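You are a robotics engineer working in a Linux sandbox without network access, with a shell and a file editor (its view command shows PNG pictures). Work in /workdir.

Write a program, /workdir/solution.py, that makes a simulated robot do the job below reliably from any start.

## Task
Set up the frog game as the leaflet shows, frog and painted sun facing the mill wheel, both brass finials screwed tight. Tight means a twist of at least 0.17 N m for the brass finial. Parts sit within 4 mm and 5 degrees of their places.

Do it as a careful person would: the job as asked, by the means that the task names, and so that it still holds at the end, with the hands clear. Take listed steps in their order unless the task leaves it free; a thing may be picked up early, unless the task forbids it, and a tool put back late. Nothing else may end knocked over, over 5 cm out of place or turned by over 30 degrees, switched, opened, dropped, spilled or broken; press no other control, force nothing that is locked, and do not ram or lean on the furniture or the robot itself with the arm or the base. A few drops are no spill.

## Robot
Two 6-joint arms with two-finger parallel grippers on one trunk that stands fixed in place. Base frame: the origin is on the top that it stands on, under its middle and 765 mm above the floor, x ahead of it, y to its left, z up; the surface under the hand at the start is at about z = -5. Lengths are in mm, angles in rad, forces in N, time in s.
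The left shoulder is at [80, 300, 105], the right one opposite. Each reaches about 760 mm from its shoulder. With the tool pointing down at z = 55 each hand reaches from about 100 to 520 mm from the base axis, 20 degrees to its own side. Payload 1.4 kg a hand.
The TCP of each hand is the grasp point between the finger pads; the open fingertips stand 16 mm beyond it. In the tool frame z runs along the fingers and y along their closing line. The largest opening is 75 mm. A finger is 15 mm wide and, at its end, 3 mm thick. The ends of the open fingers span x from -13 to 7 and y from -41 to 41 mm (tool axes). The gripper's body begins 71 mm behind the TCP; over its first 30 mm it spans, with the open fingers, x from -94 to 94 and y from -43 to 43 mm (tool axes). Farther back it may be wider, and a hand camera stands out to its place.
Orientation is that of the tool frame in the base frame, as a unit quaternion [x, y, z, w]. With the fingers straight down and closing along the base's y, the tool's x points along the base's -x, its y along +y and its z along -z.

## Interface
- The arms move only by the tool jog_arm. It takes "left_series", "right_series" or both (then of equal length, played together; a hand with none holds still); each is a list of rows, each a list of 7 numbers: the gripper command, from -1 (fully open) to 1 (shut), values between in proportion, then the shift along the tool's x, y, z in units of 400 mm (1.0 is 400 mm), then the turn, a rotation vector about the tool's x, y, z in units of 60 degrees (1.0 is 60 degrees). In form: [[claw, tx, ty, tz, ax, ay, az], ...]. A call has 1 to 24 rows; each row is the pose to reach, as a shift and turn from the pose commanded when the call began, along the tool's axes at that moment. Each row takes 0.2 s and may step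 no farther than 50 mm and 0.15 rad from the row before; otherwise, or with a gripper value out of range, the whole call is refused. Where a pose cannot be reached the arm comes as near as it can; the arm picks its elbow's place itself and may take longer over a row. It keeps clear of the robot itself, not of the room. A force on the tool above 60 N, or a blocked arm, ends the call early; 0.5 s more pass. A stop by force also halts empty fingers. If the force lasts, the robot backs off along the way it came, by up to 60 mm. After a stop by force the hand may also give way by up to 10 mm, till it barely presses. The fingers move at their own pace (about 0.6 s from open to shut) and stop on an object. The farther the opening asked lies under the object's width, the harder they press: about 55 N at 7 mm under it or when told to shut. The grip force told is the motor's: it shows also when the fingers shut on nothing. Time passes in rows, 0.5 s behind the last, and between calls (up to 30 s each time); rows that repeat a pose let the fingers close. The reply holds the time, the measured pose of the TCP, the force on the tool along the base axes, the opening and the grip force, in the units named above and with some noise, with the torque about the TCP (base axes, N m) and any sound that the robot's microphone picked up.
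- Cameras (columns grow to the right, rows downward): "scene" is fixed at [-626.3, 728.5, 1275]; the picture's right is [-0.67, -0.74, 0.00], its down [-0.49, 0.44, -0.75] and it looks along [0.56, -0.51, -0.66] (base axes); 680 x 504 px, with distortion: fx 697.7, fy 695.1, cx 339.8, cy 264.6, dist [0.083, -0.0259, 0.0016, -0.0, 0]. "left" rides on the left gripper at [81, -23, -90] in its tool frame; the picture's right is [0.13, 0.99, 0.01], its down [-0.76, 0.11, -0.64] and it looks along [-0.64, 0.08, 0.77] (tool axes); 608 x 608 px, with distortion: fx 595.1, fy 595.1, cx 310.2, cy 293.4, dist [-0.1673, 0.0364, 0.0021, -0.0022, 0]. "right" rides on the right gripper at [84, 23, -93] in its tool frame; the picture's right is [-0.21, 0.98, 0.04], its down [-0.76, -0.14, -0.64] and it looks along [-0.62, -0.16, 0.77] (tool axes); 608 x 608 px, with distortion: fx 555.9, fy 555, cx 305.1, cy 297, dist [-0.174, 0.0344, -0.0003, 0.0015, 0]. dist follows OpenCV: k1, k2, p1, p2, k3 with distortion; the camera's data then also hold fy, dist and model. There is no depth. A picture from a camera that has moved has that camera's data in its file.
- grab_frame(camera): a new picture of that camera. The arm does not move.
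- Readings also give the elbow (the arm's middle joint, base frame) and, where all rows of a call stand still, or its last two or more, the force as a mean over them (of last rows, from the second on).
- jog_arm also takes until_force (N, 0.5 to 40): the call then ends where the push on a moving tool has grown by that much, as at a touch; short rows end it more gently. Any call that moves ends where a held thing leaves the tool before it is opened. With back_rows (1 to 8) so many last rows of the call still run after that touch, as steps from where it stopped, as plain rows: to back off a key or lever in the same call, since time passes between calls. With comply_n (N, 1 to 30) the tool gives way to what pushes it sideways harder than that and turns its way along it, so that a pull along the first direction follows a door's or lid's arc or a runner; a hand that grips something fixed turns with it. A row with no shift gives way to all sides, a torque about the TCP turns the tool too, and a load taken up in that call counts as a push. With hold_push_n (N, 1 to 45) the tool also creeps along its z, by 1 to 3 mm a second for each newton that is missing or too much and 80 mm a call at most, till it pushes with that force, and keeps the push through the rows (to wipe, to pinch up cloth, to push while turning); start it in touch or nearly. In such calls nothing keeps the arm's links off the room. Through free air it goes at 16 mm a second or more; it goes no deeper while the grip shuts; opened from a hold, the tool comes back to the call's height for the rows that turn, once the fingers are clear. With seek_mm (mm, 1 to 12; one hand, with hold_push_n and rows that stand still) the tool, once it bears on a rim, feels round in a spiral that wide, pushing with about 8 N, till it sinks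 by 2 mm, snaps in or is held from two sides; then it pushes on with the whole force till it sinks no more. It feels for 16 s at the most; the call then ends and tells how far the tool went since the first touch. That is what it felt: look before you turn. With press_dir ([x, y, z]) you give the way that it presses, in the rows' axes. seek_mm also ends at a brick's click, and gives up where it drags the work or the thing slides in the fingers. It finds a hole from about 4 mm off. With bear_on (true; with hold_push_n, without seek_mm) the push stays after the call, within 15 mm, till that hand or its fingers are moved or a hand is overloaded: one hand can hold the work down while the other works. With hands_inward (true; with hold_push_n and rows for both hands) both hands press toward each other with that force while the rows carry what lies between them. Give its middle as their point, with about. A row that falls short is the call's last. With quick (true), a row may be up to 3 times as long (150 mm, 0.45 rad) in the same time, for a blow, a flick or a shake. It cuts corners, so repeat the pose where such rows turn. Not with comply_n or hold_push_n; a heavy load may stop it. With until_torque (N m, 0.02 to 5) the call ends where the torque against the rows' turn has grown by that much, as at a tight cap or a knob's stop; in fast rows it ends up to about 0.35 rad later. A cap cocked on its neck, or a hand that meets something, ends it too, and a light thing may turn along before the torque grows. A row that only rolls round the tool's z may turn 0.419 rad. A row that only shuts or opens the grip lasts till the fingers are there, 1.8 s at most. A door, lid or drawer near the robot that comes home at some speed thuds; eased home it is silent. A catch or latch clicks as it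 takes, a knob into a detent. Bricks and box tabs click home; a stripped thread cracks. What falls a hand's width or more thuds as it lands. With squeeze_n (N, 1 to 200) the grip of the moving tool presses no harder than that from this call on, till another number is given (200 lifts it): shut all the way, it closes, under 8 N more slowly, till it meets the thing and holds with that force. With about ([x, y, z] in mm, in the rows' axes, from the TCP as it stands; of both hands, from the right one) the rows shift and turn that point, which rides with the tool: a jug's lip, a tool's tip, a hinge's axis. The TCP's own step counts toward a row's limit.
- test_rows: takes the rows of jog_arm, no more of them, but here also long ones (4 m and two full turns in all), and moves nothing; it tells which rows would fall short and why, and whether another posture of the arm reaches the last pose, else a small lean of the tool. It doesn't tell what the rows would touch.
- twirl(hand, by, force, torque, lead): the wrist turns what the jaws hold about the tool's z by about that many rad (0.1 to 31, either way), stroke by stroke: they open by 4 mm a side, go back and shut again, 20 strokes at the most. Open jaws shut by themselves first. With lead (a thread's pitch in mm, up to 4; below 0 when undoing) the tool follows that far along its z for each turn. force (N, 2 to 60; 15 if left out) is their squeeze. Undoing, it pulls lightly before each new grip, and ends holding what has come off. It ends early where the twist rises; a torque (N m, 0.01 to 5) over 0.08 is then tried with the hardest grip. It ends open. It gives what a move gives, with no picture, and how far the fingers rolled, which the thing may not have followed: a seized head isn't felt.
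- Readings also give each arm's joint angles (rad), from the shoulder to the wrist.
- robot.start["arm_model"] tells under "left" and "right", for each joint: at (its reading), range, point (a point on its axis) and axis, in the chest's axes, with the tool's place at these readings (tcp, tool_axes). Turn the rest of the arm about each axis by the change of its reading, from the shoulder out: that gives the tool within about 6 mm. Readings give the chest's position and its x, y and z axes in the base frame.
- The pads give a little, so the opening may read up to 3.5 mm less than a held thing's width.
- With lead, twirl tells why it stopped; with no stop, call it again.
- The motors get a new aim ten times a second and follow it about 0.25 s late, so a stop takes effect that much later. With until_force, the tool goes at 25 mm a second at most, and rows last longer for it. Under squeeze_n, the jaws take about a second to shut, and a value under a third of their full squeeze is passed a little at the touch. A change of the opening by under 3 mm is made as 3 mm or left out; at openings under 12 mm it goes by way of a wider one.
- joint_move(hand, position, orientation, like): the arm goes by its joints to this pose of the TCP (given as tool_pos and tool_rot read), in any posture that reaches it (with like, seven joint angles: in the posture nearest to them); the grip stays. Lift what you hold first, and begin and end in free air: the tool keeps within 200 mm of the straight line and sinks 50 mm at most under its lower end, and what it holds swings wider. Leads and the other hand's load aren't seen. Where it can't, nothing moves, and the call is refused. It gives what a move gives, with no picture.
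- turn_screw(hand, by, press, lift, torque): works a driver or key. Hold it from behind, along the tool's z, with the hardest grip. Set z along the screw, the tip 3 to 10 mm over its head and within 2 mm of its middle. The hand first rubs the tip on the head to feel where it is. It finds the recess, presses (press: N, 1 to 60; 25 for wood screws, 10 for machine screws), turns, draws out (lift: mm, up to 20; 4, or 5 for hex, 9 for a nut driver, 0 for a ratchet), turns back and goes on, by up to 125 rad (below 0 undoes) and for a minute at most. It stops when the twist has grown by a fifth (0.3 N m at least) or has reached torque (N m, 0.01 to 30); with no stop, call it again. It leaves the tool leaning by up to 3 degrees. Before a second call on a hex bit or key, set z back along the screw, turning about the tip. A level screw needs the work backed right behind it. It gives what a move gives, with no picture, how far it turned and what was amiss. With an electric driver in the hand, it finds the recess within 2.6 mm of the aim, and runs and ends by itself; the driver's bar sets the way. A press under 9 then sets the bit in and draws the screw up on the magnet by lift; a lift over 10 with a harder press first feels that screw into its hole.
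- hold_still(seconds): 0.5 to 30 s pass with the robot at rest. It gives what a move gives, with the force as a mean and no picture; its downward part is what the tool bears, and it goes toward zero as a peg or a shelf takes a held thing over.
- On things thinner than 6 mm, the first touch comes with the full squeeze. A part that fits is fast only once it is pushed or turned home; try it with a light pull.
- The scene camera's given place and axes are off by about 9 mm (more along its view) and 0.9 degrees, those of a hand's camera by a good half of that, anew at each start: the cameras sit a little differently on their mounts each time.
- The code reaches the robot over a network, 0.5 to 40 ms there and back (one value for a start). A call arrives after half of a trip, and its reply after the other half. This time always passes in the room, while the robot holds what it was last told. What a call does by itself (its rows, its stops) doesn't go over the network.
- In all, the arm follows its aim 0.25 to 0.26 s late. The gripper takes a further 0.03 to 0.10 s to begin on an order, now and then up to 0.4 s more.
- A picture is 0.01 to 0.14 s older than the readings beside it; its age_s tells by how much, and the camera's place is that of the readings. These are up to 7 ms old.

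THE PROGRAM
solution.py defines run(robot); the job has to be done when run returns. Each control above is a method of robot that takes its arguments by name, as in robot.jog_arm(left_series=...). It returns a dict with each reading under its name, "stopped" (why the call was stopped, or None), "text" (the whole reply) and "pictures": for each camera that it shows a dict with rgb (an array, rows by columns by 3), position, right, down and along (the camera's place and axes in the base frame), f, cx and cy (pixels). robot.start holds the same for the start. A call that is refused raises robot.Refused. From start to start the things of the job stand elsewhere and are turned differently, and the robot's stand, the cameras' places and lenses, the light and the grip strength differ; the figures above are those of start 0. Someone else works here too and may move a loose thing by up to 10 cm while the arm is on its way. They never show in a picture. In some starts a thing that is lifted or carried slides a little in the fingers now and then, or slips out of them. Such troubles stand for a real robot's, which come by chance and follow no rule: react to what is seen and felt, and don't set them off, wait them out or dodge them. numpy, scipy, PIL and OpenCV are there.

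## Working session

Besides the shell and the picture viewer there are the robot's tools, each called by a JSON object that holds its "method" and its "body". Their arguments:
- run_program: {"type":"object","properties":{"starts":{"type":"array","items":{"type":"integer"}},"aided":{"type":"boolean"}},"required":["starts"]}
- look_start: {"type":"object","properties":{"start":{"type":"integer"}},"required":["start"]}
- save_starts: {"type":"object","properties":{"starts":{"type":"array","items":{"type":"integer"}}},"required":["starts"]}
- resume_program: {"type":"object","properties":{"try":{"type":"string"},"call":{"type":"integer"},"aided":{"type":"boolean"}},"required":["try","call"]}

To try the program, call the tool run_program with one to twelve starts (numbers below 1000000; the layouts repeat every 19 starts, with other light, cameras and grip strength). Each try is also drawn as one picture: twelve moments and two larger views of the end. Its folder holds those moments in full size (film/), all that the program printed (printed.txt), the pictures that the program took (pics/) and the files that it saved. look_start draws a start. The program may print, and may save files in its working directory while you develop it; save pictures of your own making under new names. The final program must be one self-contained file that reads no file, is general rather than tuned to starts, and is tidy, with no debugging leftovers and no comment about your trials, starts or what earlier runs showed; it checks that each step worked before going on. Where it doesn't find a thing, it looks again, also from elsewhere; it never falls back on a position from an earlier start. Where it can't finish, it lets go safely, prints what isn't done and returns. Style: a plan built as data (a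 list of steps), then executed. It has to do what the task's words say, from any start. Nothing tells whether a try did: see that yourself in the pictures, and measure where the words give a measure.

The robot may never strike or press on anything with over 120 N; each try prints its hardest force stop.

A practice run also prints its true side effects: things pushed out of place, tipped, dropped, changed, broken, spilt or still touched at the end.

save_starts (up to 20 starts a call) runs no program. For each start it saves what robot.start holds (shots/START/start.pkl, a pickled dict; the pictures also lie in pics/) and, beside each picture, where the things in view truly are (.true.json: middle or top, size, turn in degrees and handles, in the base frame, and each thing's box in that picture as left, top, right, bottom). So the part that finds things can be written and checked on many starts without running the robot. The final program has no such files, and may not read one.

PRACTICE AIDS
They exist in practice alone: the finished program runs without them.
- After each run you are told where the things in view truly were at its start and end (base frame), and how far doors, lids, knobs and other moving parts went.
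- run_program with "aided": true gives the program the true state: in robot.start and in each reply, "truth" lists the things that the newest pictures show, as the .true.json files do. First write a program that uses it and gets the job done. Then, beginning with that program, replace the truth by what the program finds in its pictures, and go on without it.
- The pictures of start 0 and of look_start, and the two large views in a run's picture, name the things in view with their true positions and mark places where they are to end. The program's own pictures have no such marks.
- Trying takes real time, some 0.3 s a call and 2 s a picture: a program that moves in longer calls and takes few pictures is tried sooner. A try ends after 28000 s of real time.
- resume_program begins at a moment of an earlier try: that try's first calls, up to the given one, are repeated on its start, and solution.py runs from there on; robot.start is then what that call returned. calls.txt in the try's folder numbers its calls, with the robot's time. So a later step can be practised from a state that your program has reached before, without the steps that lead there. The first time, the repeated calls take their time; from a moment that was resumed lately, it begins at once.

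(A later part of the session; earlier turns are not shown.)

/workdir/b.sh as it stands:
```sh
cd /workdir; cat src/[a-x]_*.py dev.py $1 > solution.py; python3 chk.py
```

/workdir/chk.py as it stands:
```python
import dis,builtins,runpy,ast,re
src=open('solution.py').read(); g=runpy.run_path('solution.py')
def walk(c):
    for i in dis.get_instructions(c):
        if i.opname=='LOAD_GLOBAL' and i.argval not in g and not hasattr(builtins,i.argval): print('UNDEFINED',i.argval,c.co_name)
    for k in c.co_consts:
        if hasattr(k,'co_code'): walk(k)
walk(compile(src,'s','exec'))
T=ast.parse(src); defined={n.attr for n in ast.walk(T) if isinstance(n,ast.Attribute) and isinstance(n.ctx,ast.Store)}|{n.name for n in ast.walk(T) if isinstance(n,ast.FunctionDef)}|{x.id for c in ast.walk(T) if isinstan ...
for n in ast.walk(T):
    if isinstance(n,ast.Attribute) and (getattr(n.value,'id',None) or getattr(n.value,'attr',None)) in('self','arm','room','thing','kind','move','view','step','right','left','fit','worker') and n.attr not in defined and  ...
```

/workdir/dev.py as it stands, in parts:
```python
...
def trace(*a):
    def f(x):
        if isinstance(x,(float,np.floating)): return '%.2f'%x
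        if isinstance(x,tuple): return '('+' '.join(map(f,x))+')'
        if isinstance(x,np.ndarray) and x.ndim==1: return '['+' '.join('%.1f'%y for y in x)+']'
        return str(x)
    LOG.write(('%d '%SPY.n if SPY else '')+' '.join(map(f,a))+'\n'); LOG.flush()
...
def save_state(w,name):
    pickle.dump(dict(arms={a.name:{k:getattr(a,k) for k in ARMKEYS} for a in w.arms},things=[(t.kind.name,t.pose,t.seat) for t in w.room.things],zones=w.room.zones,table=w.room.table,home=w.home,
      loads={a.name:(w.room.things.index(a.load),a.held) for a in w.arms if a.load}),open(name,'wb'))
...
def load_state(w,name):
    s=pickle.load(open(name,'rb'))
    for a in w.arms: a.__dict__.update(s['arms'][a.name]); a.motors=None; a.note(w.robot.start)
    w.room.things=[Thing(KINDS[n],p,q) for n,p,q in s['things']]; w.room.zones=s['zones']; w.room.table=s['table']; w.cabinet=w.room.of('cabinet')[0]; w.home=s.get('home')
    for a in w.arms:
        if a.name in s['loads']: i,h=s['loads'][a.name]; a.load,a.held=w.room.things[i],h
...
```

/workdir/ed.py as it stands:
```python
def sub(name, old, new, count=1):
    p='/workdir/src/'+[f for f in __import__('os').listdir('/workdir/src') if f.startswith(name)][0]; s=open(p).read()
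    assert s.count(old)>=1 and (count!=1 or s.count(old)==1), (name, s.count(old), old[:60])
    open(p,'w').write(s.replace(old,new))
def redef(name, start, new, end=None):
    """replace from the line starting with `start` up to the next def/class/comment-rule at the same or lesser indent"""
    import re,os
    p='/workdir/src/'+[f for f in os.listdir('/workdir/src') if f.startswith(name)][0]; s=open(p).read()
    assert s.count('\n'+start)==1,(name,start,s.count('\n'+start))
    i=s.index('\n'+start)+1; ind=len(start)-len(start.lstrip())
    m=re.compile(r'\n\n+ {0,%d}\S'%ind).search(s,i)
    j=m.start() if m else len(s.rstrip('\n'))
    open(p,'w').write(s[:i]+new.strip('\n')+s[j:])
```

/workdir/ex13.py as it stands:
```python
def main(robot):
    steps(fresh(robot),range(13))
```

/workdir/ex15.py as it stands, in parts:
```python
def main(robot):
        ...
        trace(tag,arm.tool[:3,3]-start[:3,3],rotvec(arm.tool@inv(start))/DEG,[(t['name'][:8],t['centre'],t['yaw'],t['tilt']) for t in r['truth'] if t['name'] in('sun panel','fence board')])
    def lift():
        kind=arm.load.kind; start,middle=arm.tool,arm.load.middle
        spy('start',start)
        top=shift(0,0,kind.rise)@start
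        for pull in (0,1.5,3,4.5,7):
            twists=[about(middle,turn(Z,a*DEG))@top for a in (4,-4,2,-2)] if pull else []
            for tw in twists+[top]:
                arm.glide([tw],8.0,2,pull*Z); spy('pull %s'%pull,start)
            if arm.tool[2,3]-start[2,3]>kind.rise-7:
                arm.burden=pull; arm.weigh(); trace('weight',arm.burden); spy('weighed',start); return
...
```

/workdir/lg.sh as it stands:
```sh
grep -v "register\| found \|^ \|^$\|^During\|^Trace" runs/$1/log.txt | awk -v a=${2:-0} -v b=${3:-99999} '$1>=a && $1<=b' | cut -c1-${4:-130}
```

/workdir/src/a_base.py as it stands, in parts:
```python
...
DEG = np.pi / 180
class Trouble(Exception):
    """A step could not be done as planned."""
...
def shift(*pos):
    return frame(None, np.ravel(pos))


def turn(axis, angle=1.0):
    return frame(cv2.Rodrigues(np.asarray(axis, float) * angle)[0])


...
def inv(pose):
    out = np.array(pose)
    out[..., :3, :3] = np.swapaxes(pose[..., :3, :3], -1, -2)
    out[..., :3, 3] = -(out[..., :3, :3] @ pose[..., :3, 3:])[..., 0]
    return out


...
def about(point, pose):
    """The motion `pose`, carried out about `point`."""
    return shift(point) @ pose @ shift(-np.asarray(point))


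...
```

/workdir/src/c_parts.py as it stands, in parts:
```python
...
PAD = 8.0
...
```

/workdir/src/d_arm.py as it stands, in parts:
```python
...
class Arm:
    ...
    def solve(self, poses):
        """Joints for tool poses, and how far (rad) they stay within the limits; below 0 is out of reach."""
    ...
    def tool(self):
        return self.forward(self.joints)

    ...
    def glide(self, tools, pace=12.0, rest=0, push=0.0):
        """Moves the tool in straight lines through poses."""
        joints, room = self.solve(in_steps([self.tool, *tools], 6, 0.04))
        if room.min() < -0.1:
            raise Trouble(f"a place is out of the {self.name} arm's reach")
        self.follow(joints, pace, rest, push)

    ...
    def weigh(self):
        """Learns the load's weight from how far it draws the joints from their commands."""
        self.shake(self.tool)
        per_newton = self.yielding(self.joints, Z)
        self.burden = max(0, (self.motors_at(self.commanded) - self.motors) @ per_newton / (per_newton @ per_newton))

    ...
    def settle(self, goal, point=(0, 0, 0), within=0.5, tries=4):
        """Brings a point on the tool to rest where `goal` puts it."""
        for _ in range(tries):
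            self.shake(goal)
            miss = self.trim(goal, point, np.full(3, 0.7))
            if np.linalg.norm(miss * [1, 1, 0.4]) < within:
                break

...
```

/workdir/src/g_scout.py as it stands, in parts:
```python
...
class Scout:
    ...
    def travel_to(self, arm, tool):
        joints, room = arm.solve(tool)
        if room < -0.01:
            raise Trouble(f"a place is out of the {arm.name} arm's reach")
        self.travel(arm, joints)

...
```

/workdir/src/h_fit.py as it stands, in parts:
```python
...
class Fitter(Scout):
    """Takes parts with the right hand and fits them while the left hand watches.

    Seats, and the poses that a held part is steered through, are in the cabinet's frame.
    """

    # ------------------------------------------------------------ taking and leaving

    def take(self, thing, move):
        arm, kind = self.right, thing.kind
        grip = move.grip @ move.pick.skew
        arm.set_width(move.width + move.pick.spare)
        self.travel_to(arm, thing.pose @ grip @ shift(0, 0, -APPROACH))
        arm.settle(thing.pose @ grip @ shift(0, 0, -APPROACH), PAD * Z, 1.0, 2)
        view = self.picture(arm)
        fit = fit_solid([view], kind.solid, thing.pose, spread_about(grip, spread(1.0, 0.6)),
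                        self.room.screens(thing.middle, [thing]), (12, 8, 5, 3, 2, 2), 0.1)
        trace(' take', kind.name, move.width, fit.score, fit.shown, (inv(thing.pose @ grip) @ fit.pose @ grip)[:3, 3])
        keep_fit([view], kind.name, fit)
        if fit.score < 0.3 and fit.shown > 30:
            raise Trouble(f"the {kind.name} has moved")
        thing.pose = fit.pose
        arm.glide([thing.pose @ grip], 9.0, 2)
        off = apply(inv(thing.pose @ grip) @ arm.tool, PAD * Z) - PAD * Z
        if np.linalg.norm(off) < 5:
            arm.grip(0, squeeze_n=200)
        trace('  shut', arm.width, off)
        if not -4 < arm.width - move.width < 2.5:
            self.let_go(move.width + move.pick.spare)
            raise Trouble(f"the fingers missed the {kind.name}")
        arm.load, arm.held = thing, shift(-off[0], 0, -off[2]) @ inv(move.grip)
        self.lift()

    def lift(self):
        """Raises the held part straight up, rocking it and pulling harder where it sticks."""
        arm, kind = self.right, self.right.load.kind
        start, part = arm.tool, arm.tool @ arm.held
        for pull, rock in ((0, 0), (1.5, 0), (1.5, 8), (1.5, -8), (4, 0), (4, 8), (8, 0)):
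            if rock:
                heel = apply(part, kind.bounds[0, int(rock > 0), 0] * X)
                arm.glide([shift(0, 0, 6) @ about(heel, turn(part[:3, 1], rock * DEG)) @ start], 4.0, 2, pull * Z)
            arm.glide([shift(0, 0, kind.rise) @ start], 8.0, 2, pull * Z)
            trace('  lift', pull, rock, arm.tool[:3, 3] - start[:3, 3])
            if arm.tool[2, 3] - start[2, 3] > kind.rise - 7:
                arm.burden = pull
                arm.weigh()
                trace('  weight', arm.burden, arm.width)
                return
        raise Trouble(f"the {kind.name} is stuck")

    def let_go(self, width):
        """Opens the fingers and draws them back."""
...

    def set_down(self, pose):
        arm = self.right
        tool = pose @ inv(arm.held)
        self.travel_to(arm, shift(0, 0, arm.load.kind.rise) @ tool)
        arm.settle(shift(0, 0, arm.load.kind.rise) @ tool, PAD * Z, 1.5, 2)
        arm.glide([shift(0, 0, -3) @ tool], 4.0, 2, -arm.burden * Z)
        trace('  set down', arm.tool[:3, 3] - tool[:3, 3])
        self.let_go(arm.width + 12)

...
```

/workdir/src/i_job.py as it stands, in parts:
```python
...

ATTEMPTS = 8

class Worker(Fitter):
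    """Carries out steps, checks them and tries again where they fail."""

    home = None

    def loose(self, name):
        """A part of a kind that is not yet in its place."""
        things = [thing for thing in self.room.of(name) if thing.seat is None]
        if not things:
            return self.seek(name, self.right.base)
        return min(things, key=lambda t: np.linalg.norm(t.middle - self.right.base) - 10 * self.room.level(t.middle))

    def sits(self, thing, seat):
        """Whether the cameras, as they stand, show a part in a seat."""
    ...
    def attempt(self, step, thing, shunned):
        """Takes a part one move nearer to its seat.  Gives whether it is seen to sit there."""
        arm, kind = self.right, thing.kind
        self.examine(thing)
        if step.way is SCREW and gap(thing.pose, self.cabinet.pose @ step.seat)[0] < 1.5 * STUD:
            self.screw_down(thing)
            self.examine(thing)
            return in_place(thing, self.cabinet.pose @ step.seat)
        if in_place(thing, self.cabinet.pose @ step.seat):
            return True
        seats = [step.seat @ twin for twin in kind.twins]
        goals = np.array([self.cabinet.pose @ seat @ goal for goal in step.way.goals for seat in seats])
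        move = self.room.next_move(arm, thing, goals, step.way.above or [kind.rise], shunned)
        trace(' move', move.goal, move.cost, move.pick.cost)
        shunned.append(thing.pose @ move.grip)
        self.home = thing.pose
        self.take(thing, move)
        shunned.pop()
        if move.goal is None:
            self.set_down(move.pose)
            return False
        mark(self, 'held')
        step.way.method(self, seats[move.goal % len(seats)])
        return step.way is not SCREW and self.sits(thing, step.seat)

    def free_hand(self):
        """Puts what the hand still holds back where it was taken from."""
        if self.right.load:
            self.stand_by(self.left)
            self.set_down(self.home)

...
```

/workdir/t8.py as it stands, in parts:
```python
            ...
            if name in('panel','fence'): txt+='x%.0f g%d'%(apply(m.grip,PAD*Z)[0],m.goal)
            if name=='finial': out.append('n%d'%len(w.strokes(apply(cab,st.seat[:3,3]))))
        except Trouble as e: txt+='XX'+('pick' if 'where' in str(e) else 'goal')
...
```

{"method": "resume_program", "body": {"try": "039_start19", "call": 701, "aided": true}}

```text
start 19: the program ran to its end; ended at 1543 s after 87 calls; force stops 0; side effects: none; picture: runs/042_start19/film.png
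truly, at the start (base frame, mm): frog game cabinet middle [431.0, -191.0, 26.0], turned -88.0 degrees; grooved post middle [227.0, -6.0, 73.0], turned 90.0 degrees; side fence middle [289.0, 118.0, 59.0], turned -86.0 degrees; mill fork middle [364.0, -384.0, 30.0], turned -88.0 degrees; arched bridge middle [197.0, -594.0, 10.0], turned -135.0 degrees; grooved post middle [367.0, 3.0, 73.0], turned 94.0 degrees; side fence middle [293.0, 58.0, 59.0], turned -86.0 degrees; mill fork middle [358.0, -420.0, 29.0], turned 8.0 degrees; arched bridge middle [337.0, -570.0, 12.0], turned 53.0 degrees; sun panel middle [295.0, 172.0, 70.0], turned -171.0 degrees; mill wheel middle [502.0, -530.0, 20.0], turned -81.0 degrees; brass frog middle [258.0, -418.0, 38.0], turned 92.0 degrees; brass finial middle [513.0, -435.0, 20.0], turned 106.0 degrees; brass finial middle [231.0, -364.0, 20.0], turned 125.0 degrees; unsealed sauce bottle middle [527.0, 358.0, 102.0], turned 55.0 degrees; frog board middle [357.0, -474.0, 11.0], turned -88.0 degrees
truly, at the end (base frame, mm): frog game cabinet middle [431.0, -192.0, 26.0], turned -88.0 degrees; grooved post middle [546.0, -312.0, 97.0], turned 3.0 degrees; side fence middle [271.0, 122.0, 59.0], turned -89.0 degrees; mill fork middle [347.0, -222.0, 68.0], turned 92.0 degrees; arched bridge middle [343.0, -115.0, 69.0], turned 92.0 degrees; grooved post middle [536.0, -62.0, 97.0], turned 92.0 degrees; side fence middle [273.0, 62.0, 59.0], turned -89.0 degrees; mill fork middle [345.0, -168.0, 68.0], turned 92.0 degrees; arched bridge middle [350.0, -275.0, 69.0], turned 92.0 degrees; sun panel middle [541.0, -186.0, 119.0], turned -88.0 degrees; mill wheel middle [347.0, -195.0, 81.0], turned -88.0 degrees; brass frog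 middle [428.0, -192.0, 76.0], turned -88.0 degrees; brass finial middle [507.0, -436.0, 20.0], turned 108.0 degrees; brass finial middle [222.0, -375.0, 20.0], turned 127.0 degrees; crown capper middle [347.0, 511.0, 180.0], turned 2.0 degrees; frog board middle [353.0, -481.0, 11.0], turned -86.0 degrees
truly, parts that move: capper bell slides from 0 (shut) to 20 (open) mm: -0 at the start, -0 to -0 on the way, -0 at the end
```

```bash
cd /workdir; sh lg.sh 042_start19 0 9999 190
```

```text
701 ## step 8 panel
711  examine panel 0.83 1645.70 (0.61 0.00) 1.74
711  move 4 3.08 0
715  take panel 6 0.78 260.69 [-0.8 -0.2 0.5]
717   shut 5.30 [-0.8 -0.8 -1.8]
719 start [-0.0 0.0 -0.0] [-0.0 -0.0 0.0] [('sun pane', [295.0, 172.0, 70.0], -171.0, 2), ('fence bo', [291.0, 88.0, 14.0], -86.0, 0)]
722 pull 0 [-6.5 2.2 18.9] [-1.5 2.9 0.3] [('sun pane', [286.0, 173.0, 87.0], -170.0, 1), ('fence bo', [281.0, 89.0, 23.0], -86.0, 3)]
725 pull 1.5 [-9.5 1.9 19.9] [-0.8 3.3 4.5] [('sun pane', [280.0, 174.0, 88.0], -166.0, 2), ('fence bo', [280.0, 91.0, 21.0], -82.0, 2)]
728 pull 1.5 [-5.3 3.2 25.0] [-0.6 2.7 -3.6] [('sun pane', [286.0, 175.0, 93.0], -174.0, 2), ('fence bo', [276.0, 92.0, 24.0], -90.0, 3)]
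731 pull 1.5 [-1.3 2.1 39.9] [0.3 -0.4 2.2] [('sun pane', [293.0, 175.0, 110.0], -168.0, 2), ('fence bo', [274.0, 92.0, 14.0], -89.0, 0)]
734 pull 1.5 [1.5 2.3 43.0] [0.9 -0.4 -2.1] [('sun pane', [296.0, 175.0, 113.0], -173.0, 2), ('fence bo', [274.0, 92.0, 14.0], -89.0, 0)]
737 pull 1.5 [0.9 1.0 39.2] [0.3 -0.6 -0.4] [('sun pane', [295.0, 173.0, 109.0], -171.0, 2), ('fence bo', [274.0, 92.0, 14.0], -89.0, 0)]
738 weight 1.12
740 weighed [1.6 2.7 43.1] [1.1 -0.9 -0.5] [('sun pane', [296.0, 176.0, 113.0], -171.0, 3), ('fence bo', [274.0, 92.0, 14.0], -89.0, 0)]
740 ## held
748    locate 3 [0.1, 0.1, 1.5] 0.81 1338 [-1.0 -1.1 -0.3] [-0.2 1.1 -0.1] 2.31
755    locate 1 [1.5, 0.1] 0.76 775 [0.0 -1.5 -0.3] [0.2 0.2 0.2] 1.85
755   hover [0.1 -1.0 -1.4] [0.2 -0.2 -0.3]
758    locate 1 [1.5, 0.1] 0.75 767 [-0.2 -0.7 -0.0] [0.0 0.1 0.0] 2.27
758   hover [-0.2 -0.8 1.2] [0.1 -0.3 0.0]
762    locate 1 [1.5, 0.1] 0.75 780 [-0.6 1.1 -0.0] [-0.1 -0.2 -0.0] 2.21
762   hover [-0.8 0.8 -0.6] [0.2 -0.1 0.2]
766    locate 1 [1.5, 0.1] 0.78 775 [-0.3 -0.5 -0.3] [0.0 0.1 0.0] 3.22
766   hover [-0.9 -0.4 -0.1] [0.0 0.2 0.1]
769    locate 1 [1.5, 0.1] 0.75 768 [-0.1 -0.1 0.0] [0.0 0.0 -0.0] 2.06
769   hover [0.1 -0.5 1.0] [0.1 -0.0 -0.0]
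773   dip [0.9 -0.3 -7.1]
774   ends 25.00 [2.3 -0.5 93.5] [2.2 -0.5 93.3]
774 ## mouths
779   erect 30.00 15.40 [-1.6 -0.1 -0.1]
780 ! stopped in row 11 (right hand): the held thing left the tool; the commanded pose is now th []
780   slid 0.00 [-1.8 -1.0 82.8]
785  sits l 0.73 [1.4 -1.1 0.0] [-0.7 -0.2 0.4]
785 ## end
```

```bash
cd /workdir; python3 - <<'E'
from ed import *
redef('h_','    def lift','''
    def lift(self):
        """Raises the held part straight up, twisting it to and fro and pulling harder where it sticks."""
        arm, kind = self.right, self.right.load.kind
        top, middle = shift(0, 0, kind.rise) @ arm.tool, arm.load.middle
        twists = [about(middle, turn(Z, angle * DEG)) @ top for angle in (4, -4, 3, -3, 1.5)]
        for pull in (0, 0.5, 1.5, 3, 4.5, 7):
            arm.glide([tool for tool in twists if pull and arm.solve(tool)[1] > -0.05] + [top], 8.0, 2, pull * Z)
            trace('  lift', pull, arm.tool[:3, 3] - top[:3, 3])
            if arm.tool[2, 3] > top[2, 3] - 7:
                arm.burden = pull
                arm.weigh()
                trace('  weight', arm.burden, arm.width)
                return
        raise Trouble(f"the {kind.name} is stuck")
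''')
redef('h_','    def set_down','''
    def set_down(self, tool):
        arm = self.right
        self.travel_to(arm, shift(0, 0, arm.load.kind.rise) @ tool)
        arm.settle(shift(0, 0, arm.load.kind.rise) @ tool, PAD * Z, 1.5, 2)
        arm.glide([shift(0, 0, -3) @ tool], 4.0, 2, -arm.burden * Z)
        trace('  set down', arm.tool[:3, 3] - tool[:3, 3])
        self.let_go(arm.width + 12)
''')
sub('h_',"""        arm.load, arm.held = thing, shift(-off[0], 0, -off[2]) @ inv(move.grip)
""","""        arm.load, arm.held, self.taken_at = thing, shift(-off[0], 0, -off[2]) @ inv(move.grip), arm.tool
""")
sub('h_','''    """

    # ------------------------------------------------------------ taking''','''    """

    taken_at = None

    # ------------------------------------------------------------ taking''')
sub('i_',"    home = None\n\n","")
sub('i_',"        self.home = thing.pose\n","")
sub('i_',"self.set_down(move.pose)","self.set_down(move.pose @ move.grip)")
sub('i_',"self.set_down(self.home)","self.set_down(self.taken_at)")
sub('i_',"ATTEMPTS = 8","ATTEMPTS = 10")
E
sed -i 's/home=w.home/home=w.taken_at/; s/w.home=s.get/w.taken_at=s.get/' dev.py; grep -h "lift " runs/039_start2[12]/log.txt | tr '\n' ';'; (python3 t8.py 0 1 2 3 4 5 6 7 8 9 > /tmp/a.txt 2>&1 &  /usr/bin/time -f %MkB python3 t8.py 10 11 12 13 14 15 16 17 18 > /tmp/b.txt 2>&1; wait); cat /tmp/a.txt /tmp/b.txt
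```

```text
173   lift 0 0 [0.1 -0.5 19.1];197   lift 0 0 [-1.3 2.6 19.0];244   lift 0 0 [-2.1 0.6 21.4];302   lift 0 0 [-2.1 1.0 20.8];350   lift 0 0 [-0.5 -0.3 20.8];409   lift 0 0 [-0.4 0.3 18.5];446   lift 0 0 [-0.2 0.3 21.0];496   lift 0 0 [-0.1 1.2 20.6];547   lift 0 0 [-1.0 -0.3 34.8];657   lift 0 0 [-0.9 -0.3 33.7];716   lift 0 0 [-1.0 -0.9 33.7];798   lift 0 0 [-1.3 -0.4 37.6];870   lift 0 0 [-1.1 -0.1 38.1];931   lift 0 0 [-3.2 0.6 13.2];1211   lift 0 0 [-1.8 0.8 13.2];162   lift 0 0 [-3.4 3.2 19.2];184   lift 0 0 [-0.5 3.0 18.2];233   lift 0 0 [-0.4 0.6 22.0];279   lift 0 0 [-1.1 0.7 20.9];327   lift 0 0 [-0.4 -0.0 22.7];371   lift 0 0 [-0.7 0.6 21.4];423   lift 0 0 [0.3 0.8 19.0];470   lift 0 0 [-1.5 -0.7 37.5];532   lift 0 0 [-1.9 -0.7 35.7];591   lift 0 0 [-1.0 -0.9 35.3];655   lift 0 0 [-1.3 -0.1 34.7];734   lift 0 0 [-0.7 0.2 36.5];804   lift 0 0 [-1.6 2.5 14.4];992   lift 0 0 [-0.3 0.1 17.1];1031   lift 0 0 [-0.3 0.6 18.6];0 pan523:[6 47/52 3.0]x0 g4 fen424:[6 30/30 0.7]x65 g0 fen473:[6 40/40 0.8]x65 g0 fin179:[25 41/40 0.8]XXgoal fin470:[25 40/40 0.8]XXgoal 7s
1 pan524:[6 40/47 3.1]x0 g3 fen426:[6 30/30 0.7]x65 g0 fen474:[6 40/40 0.8]x65 g0 fin400:[25 39/40 0.7]XXgoal fin400:[25 42/43 0.8]XXgoal 6s
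2 pan545:[6 35/55 p1.2 5.5]x0 g9 fen458:[6 30/30 0.7]x65 g0 fen500:[6 40/40 0.8]x65 g0 fin509:[25 40/40 1.0]XXgoal fin522:[25 46/46 1.2]XXgoal 5s
3 pan461:[6 30/43 3.3]x0 g5 fen378:[6 30/30 0.6]x65 g0 fen417:[6 30/30 0.7]x65 g0 fin452:[25 38/40 0.7]XXgoal fin511:[25 29/24 4.5][25 36/60 1.1]XXgoal 9s
4 pan448:[6 25/41 3.4]x0 g5 fen354:[6 30/30 0.7]x65 g0 fen399:[6 30/30 0.7]x65 g0 fin522:[25 39/40 0.7]XXgoal fin482:[25 27/24 7.0][25 36/60 1.3]XXgoal 9s
5 pan561:[6 55/60 p1.2 4.4]x0 g4 fen458:[6 30/30 0.7]x65 g0 fen509:[6 50/50 0.9]x65 g0 fin149:[25 28/30 1.0]XXgoal fin361:[25 46/46 1.0]XXgoal 5s
6 pan459:[6 35/47 3.2]x0 g5 fen369:[6 30/30 0.6]x65 g0 fen412:[6 30/30 0.7]x65 g0 fin443:[25 41/40 0.8]XXgoal fin542:[25 39/40 0.7]XXgoal 7s
7 pan564:[6 60/67 4.0]x0 g7 fen471:[6 30/30 0.7]x65 g0 fen516:[6 40/40 0.8]x65 g0 fin499:[25 39/40 0.8]XXgoal fin525:[25 47/46 0.9]XXgoal 5s
8 pan547:[6 30/50 p1.2 5.5]x0 g8 fen467:[6 30/30 0.7]x65 g0 fen506:[6 40/40 0.8]x65 g0 fin235:[25 40/40 0.8]XXgoal fin545:[25 47/46 0.8]XXgoal 6s
9 pan512:[6 25/43 3.6]x0 g6 fen422:[6 30/30 0.7]x65 g0 fen465:[6 30/30 0.7]x65 g0 fin500:[25 46/46 1.0]XXgoal fin502:[25 40/40 0.8]XXgoal 5s
bash: line 414: /usr/bin/time: No such file or directory
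```

```bash
cd /workdir; sed -i 's/w.strokes(apply(cab,st.seat\[:3,3\]))/w.strokes(apply(cab,st.seat[:3,3]+KNOB*Z))/' t8.py; echo "import resource; print(resource.getrusage(resource.RUSAGE_SELF).ru_maxrss//1000)" >> t8.py; (python3 t8.py 0 1 2 3 4 5 6 7 8 9 > /tmp/a.txt 2>&1 &  python3 t8.py 10 11 12 13 14 15 16 17 18 > /tmp/b.txt 2>&1; wait); cat /tmp/a.txt /tmp/b.txt; sh b.sh ex13.py
```

```text
0 pan523:[6 47/52 3.0]x0 g4 fen424:[6 30/30 0.7]x65 g0 fen473:[6 40/40 0.8]x65 g0 n31 n27 7s
1 pan524:[6 40/47 3.1]x0 g3 fen426:[6 30/30 0.7]x65 g0 fen474:[6 40/40 0.8]x65 g0 n31 n23 6s
2 pan545:[6 35/55 p1.2 5.5]x0 g9 fen458:[6 30/30 0.7]x65 g0 fen500:[6 40/40 0.8]x65 g0 n24 n19 5s
3 pan461:[6 30/43 3.3]x0 g5 fen378:[6 30/30 0.6]x65 g0 fen417:[6 30/30 0.7]x65 g0 n30 n31 9s
4 pan448:[6 25/41 3.4]x0 g5 fen354:[6 30/30 0.7]x65 g0 fen399:[6 30/30 0.7]x65 g0 n30 n31 10s
5 pan561:[6 55/60 p1.2 4.4]x0 g4 fen458:[6 30/30 0.7]x65 g0 fen509:[6 50/50 0.9]x65 g0 n31 n25 5s
6 pan459:[6 35/47 3.2]x0 g5 fen369:[6 30/30 0.6]x65 g0 fen412:[6 30/30 0.7]x65 g0 n30 n31 7s
7 pan564:[6 60/67 4.0]x0 g7 fen471:[6 30/30 0.7]x65 g0 fen516:[6 40/40 0.8]x65 g0 n27 n21 6s
8 pan547:[6 30/50 p1.2 5.5]x0 g8 fen467:[6 30/30 0.7]x65 g0 fen506:[6 40/40 0.8]x65 g0 n27 n23 6s
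9 pan512:[6 25/43 3.6]x0 g6 fen422:[6 30/30 0.7]x65 g0 fen465:[6 30/30 0.7]x65 g0 n29 n29 5s
427
10 pan519:[6 30/52 4.1]x0 g9 fen424:[6 30/30 0.7]x65 g0 fen471:[6 40/40 0.7]x65 g0 n31 n29 5s
11 pan524:[6 33/45 3.3]x0 g4 fen432:[6 30/30 0.7]x65 g0 fen477:[6 40/40 0.7]x65 g0 n31 n29 5s
12 pan474:[6 20/38 3.3]x0 g5 fen381:[6 30/30 0.6]x65 g0 fen426:[6 30/30 0.7]x65 g0 n31 n29 5s
13 pan481:[6 35/47 3.1]x0 g5 fen398:[6 30/30 0.7]x65 g0 fen437:[6 30/30 0.7]x65 g0 n28 n30 5s
14 pan442:[6 25/43 3.4]x0 g6 fen343:[6 30/30 0.7]x65 g0 fen391:[6 30/30 0.7]x65 g0 n31 n31 10s
15 pan476:[6 30/43 3.4]x0 g5 fen383:[6 30/30 0.6]x65 g0 fen427:[6 30/30 0.6]x65 g0 n30 n31 6s
16 pan589:[6 60/65 3.6]x0 g5 fen503:[6 40/40 0.7]x65 g0 fen544:[6 50/50 0.8]x65 g0 n29 n21 4s
17 pan542:[6 25/43 p1.2 4.7]x0 g6 fen436:[6 30/30 0.7]x65 g0 fen487:[6 40/40 0.8]x65 g0 n31 n31 7s
18 pan512:[6 45/55 3.8]x0 g6 fen422:[6 30/30 0.7]x65 g0 fen465:[6 40/40 0.7]x65 g0 n27 n25 7s
254
ATTR? min 1302
ATTR? min 964
ATTR? clip 1303
```

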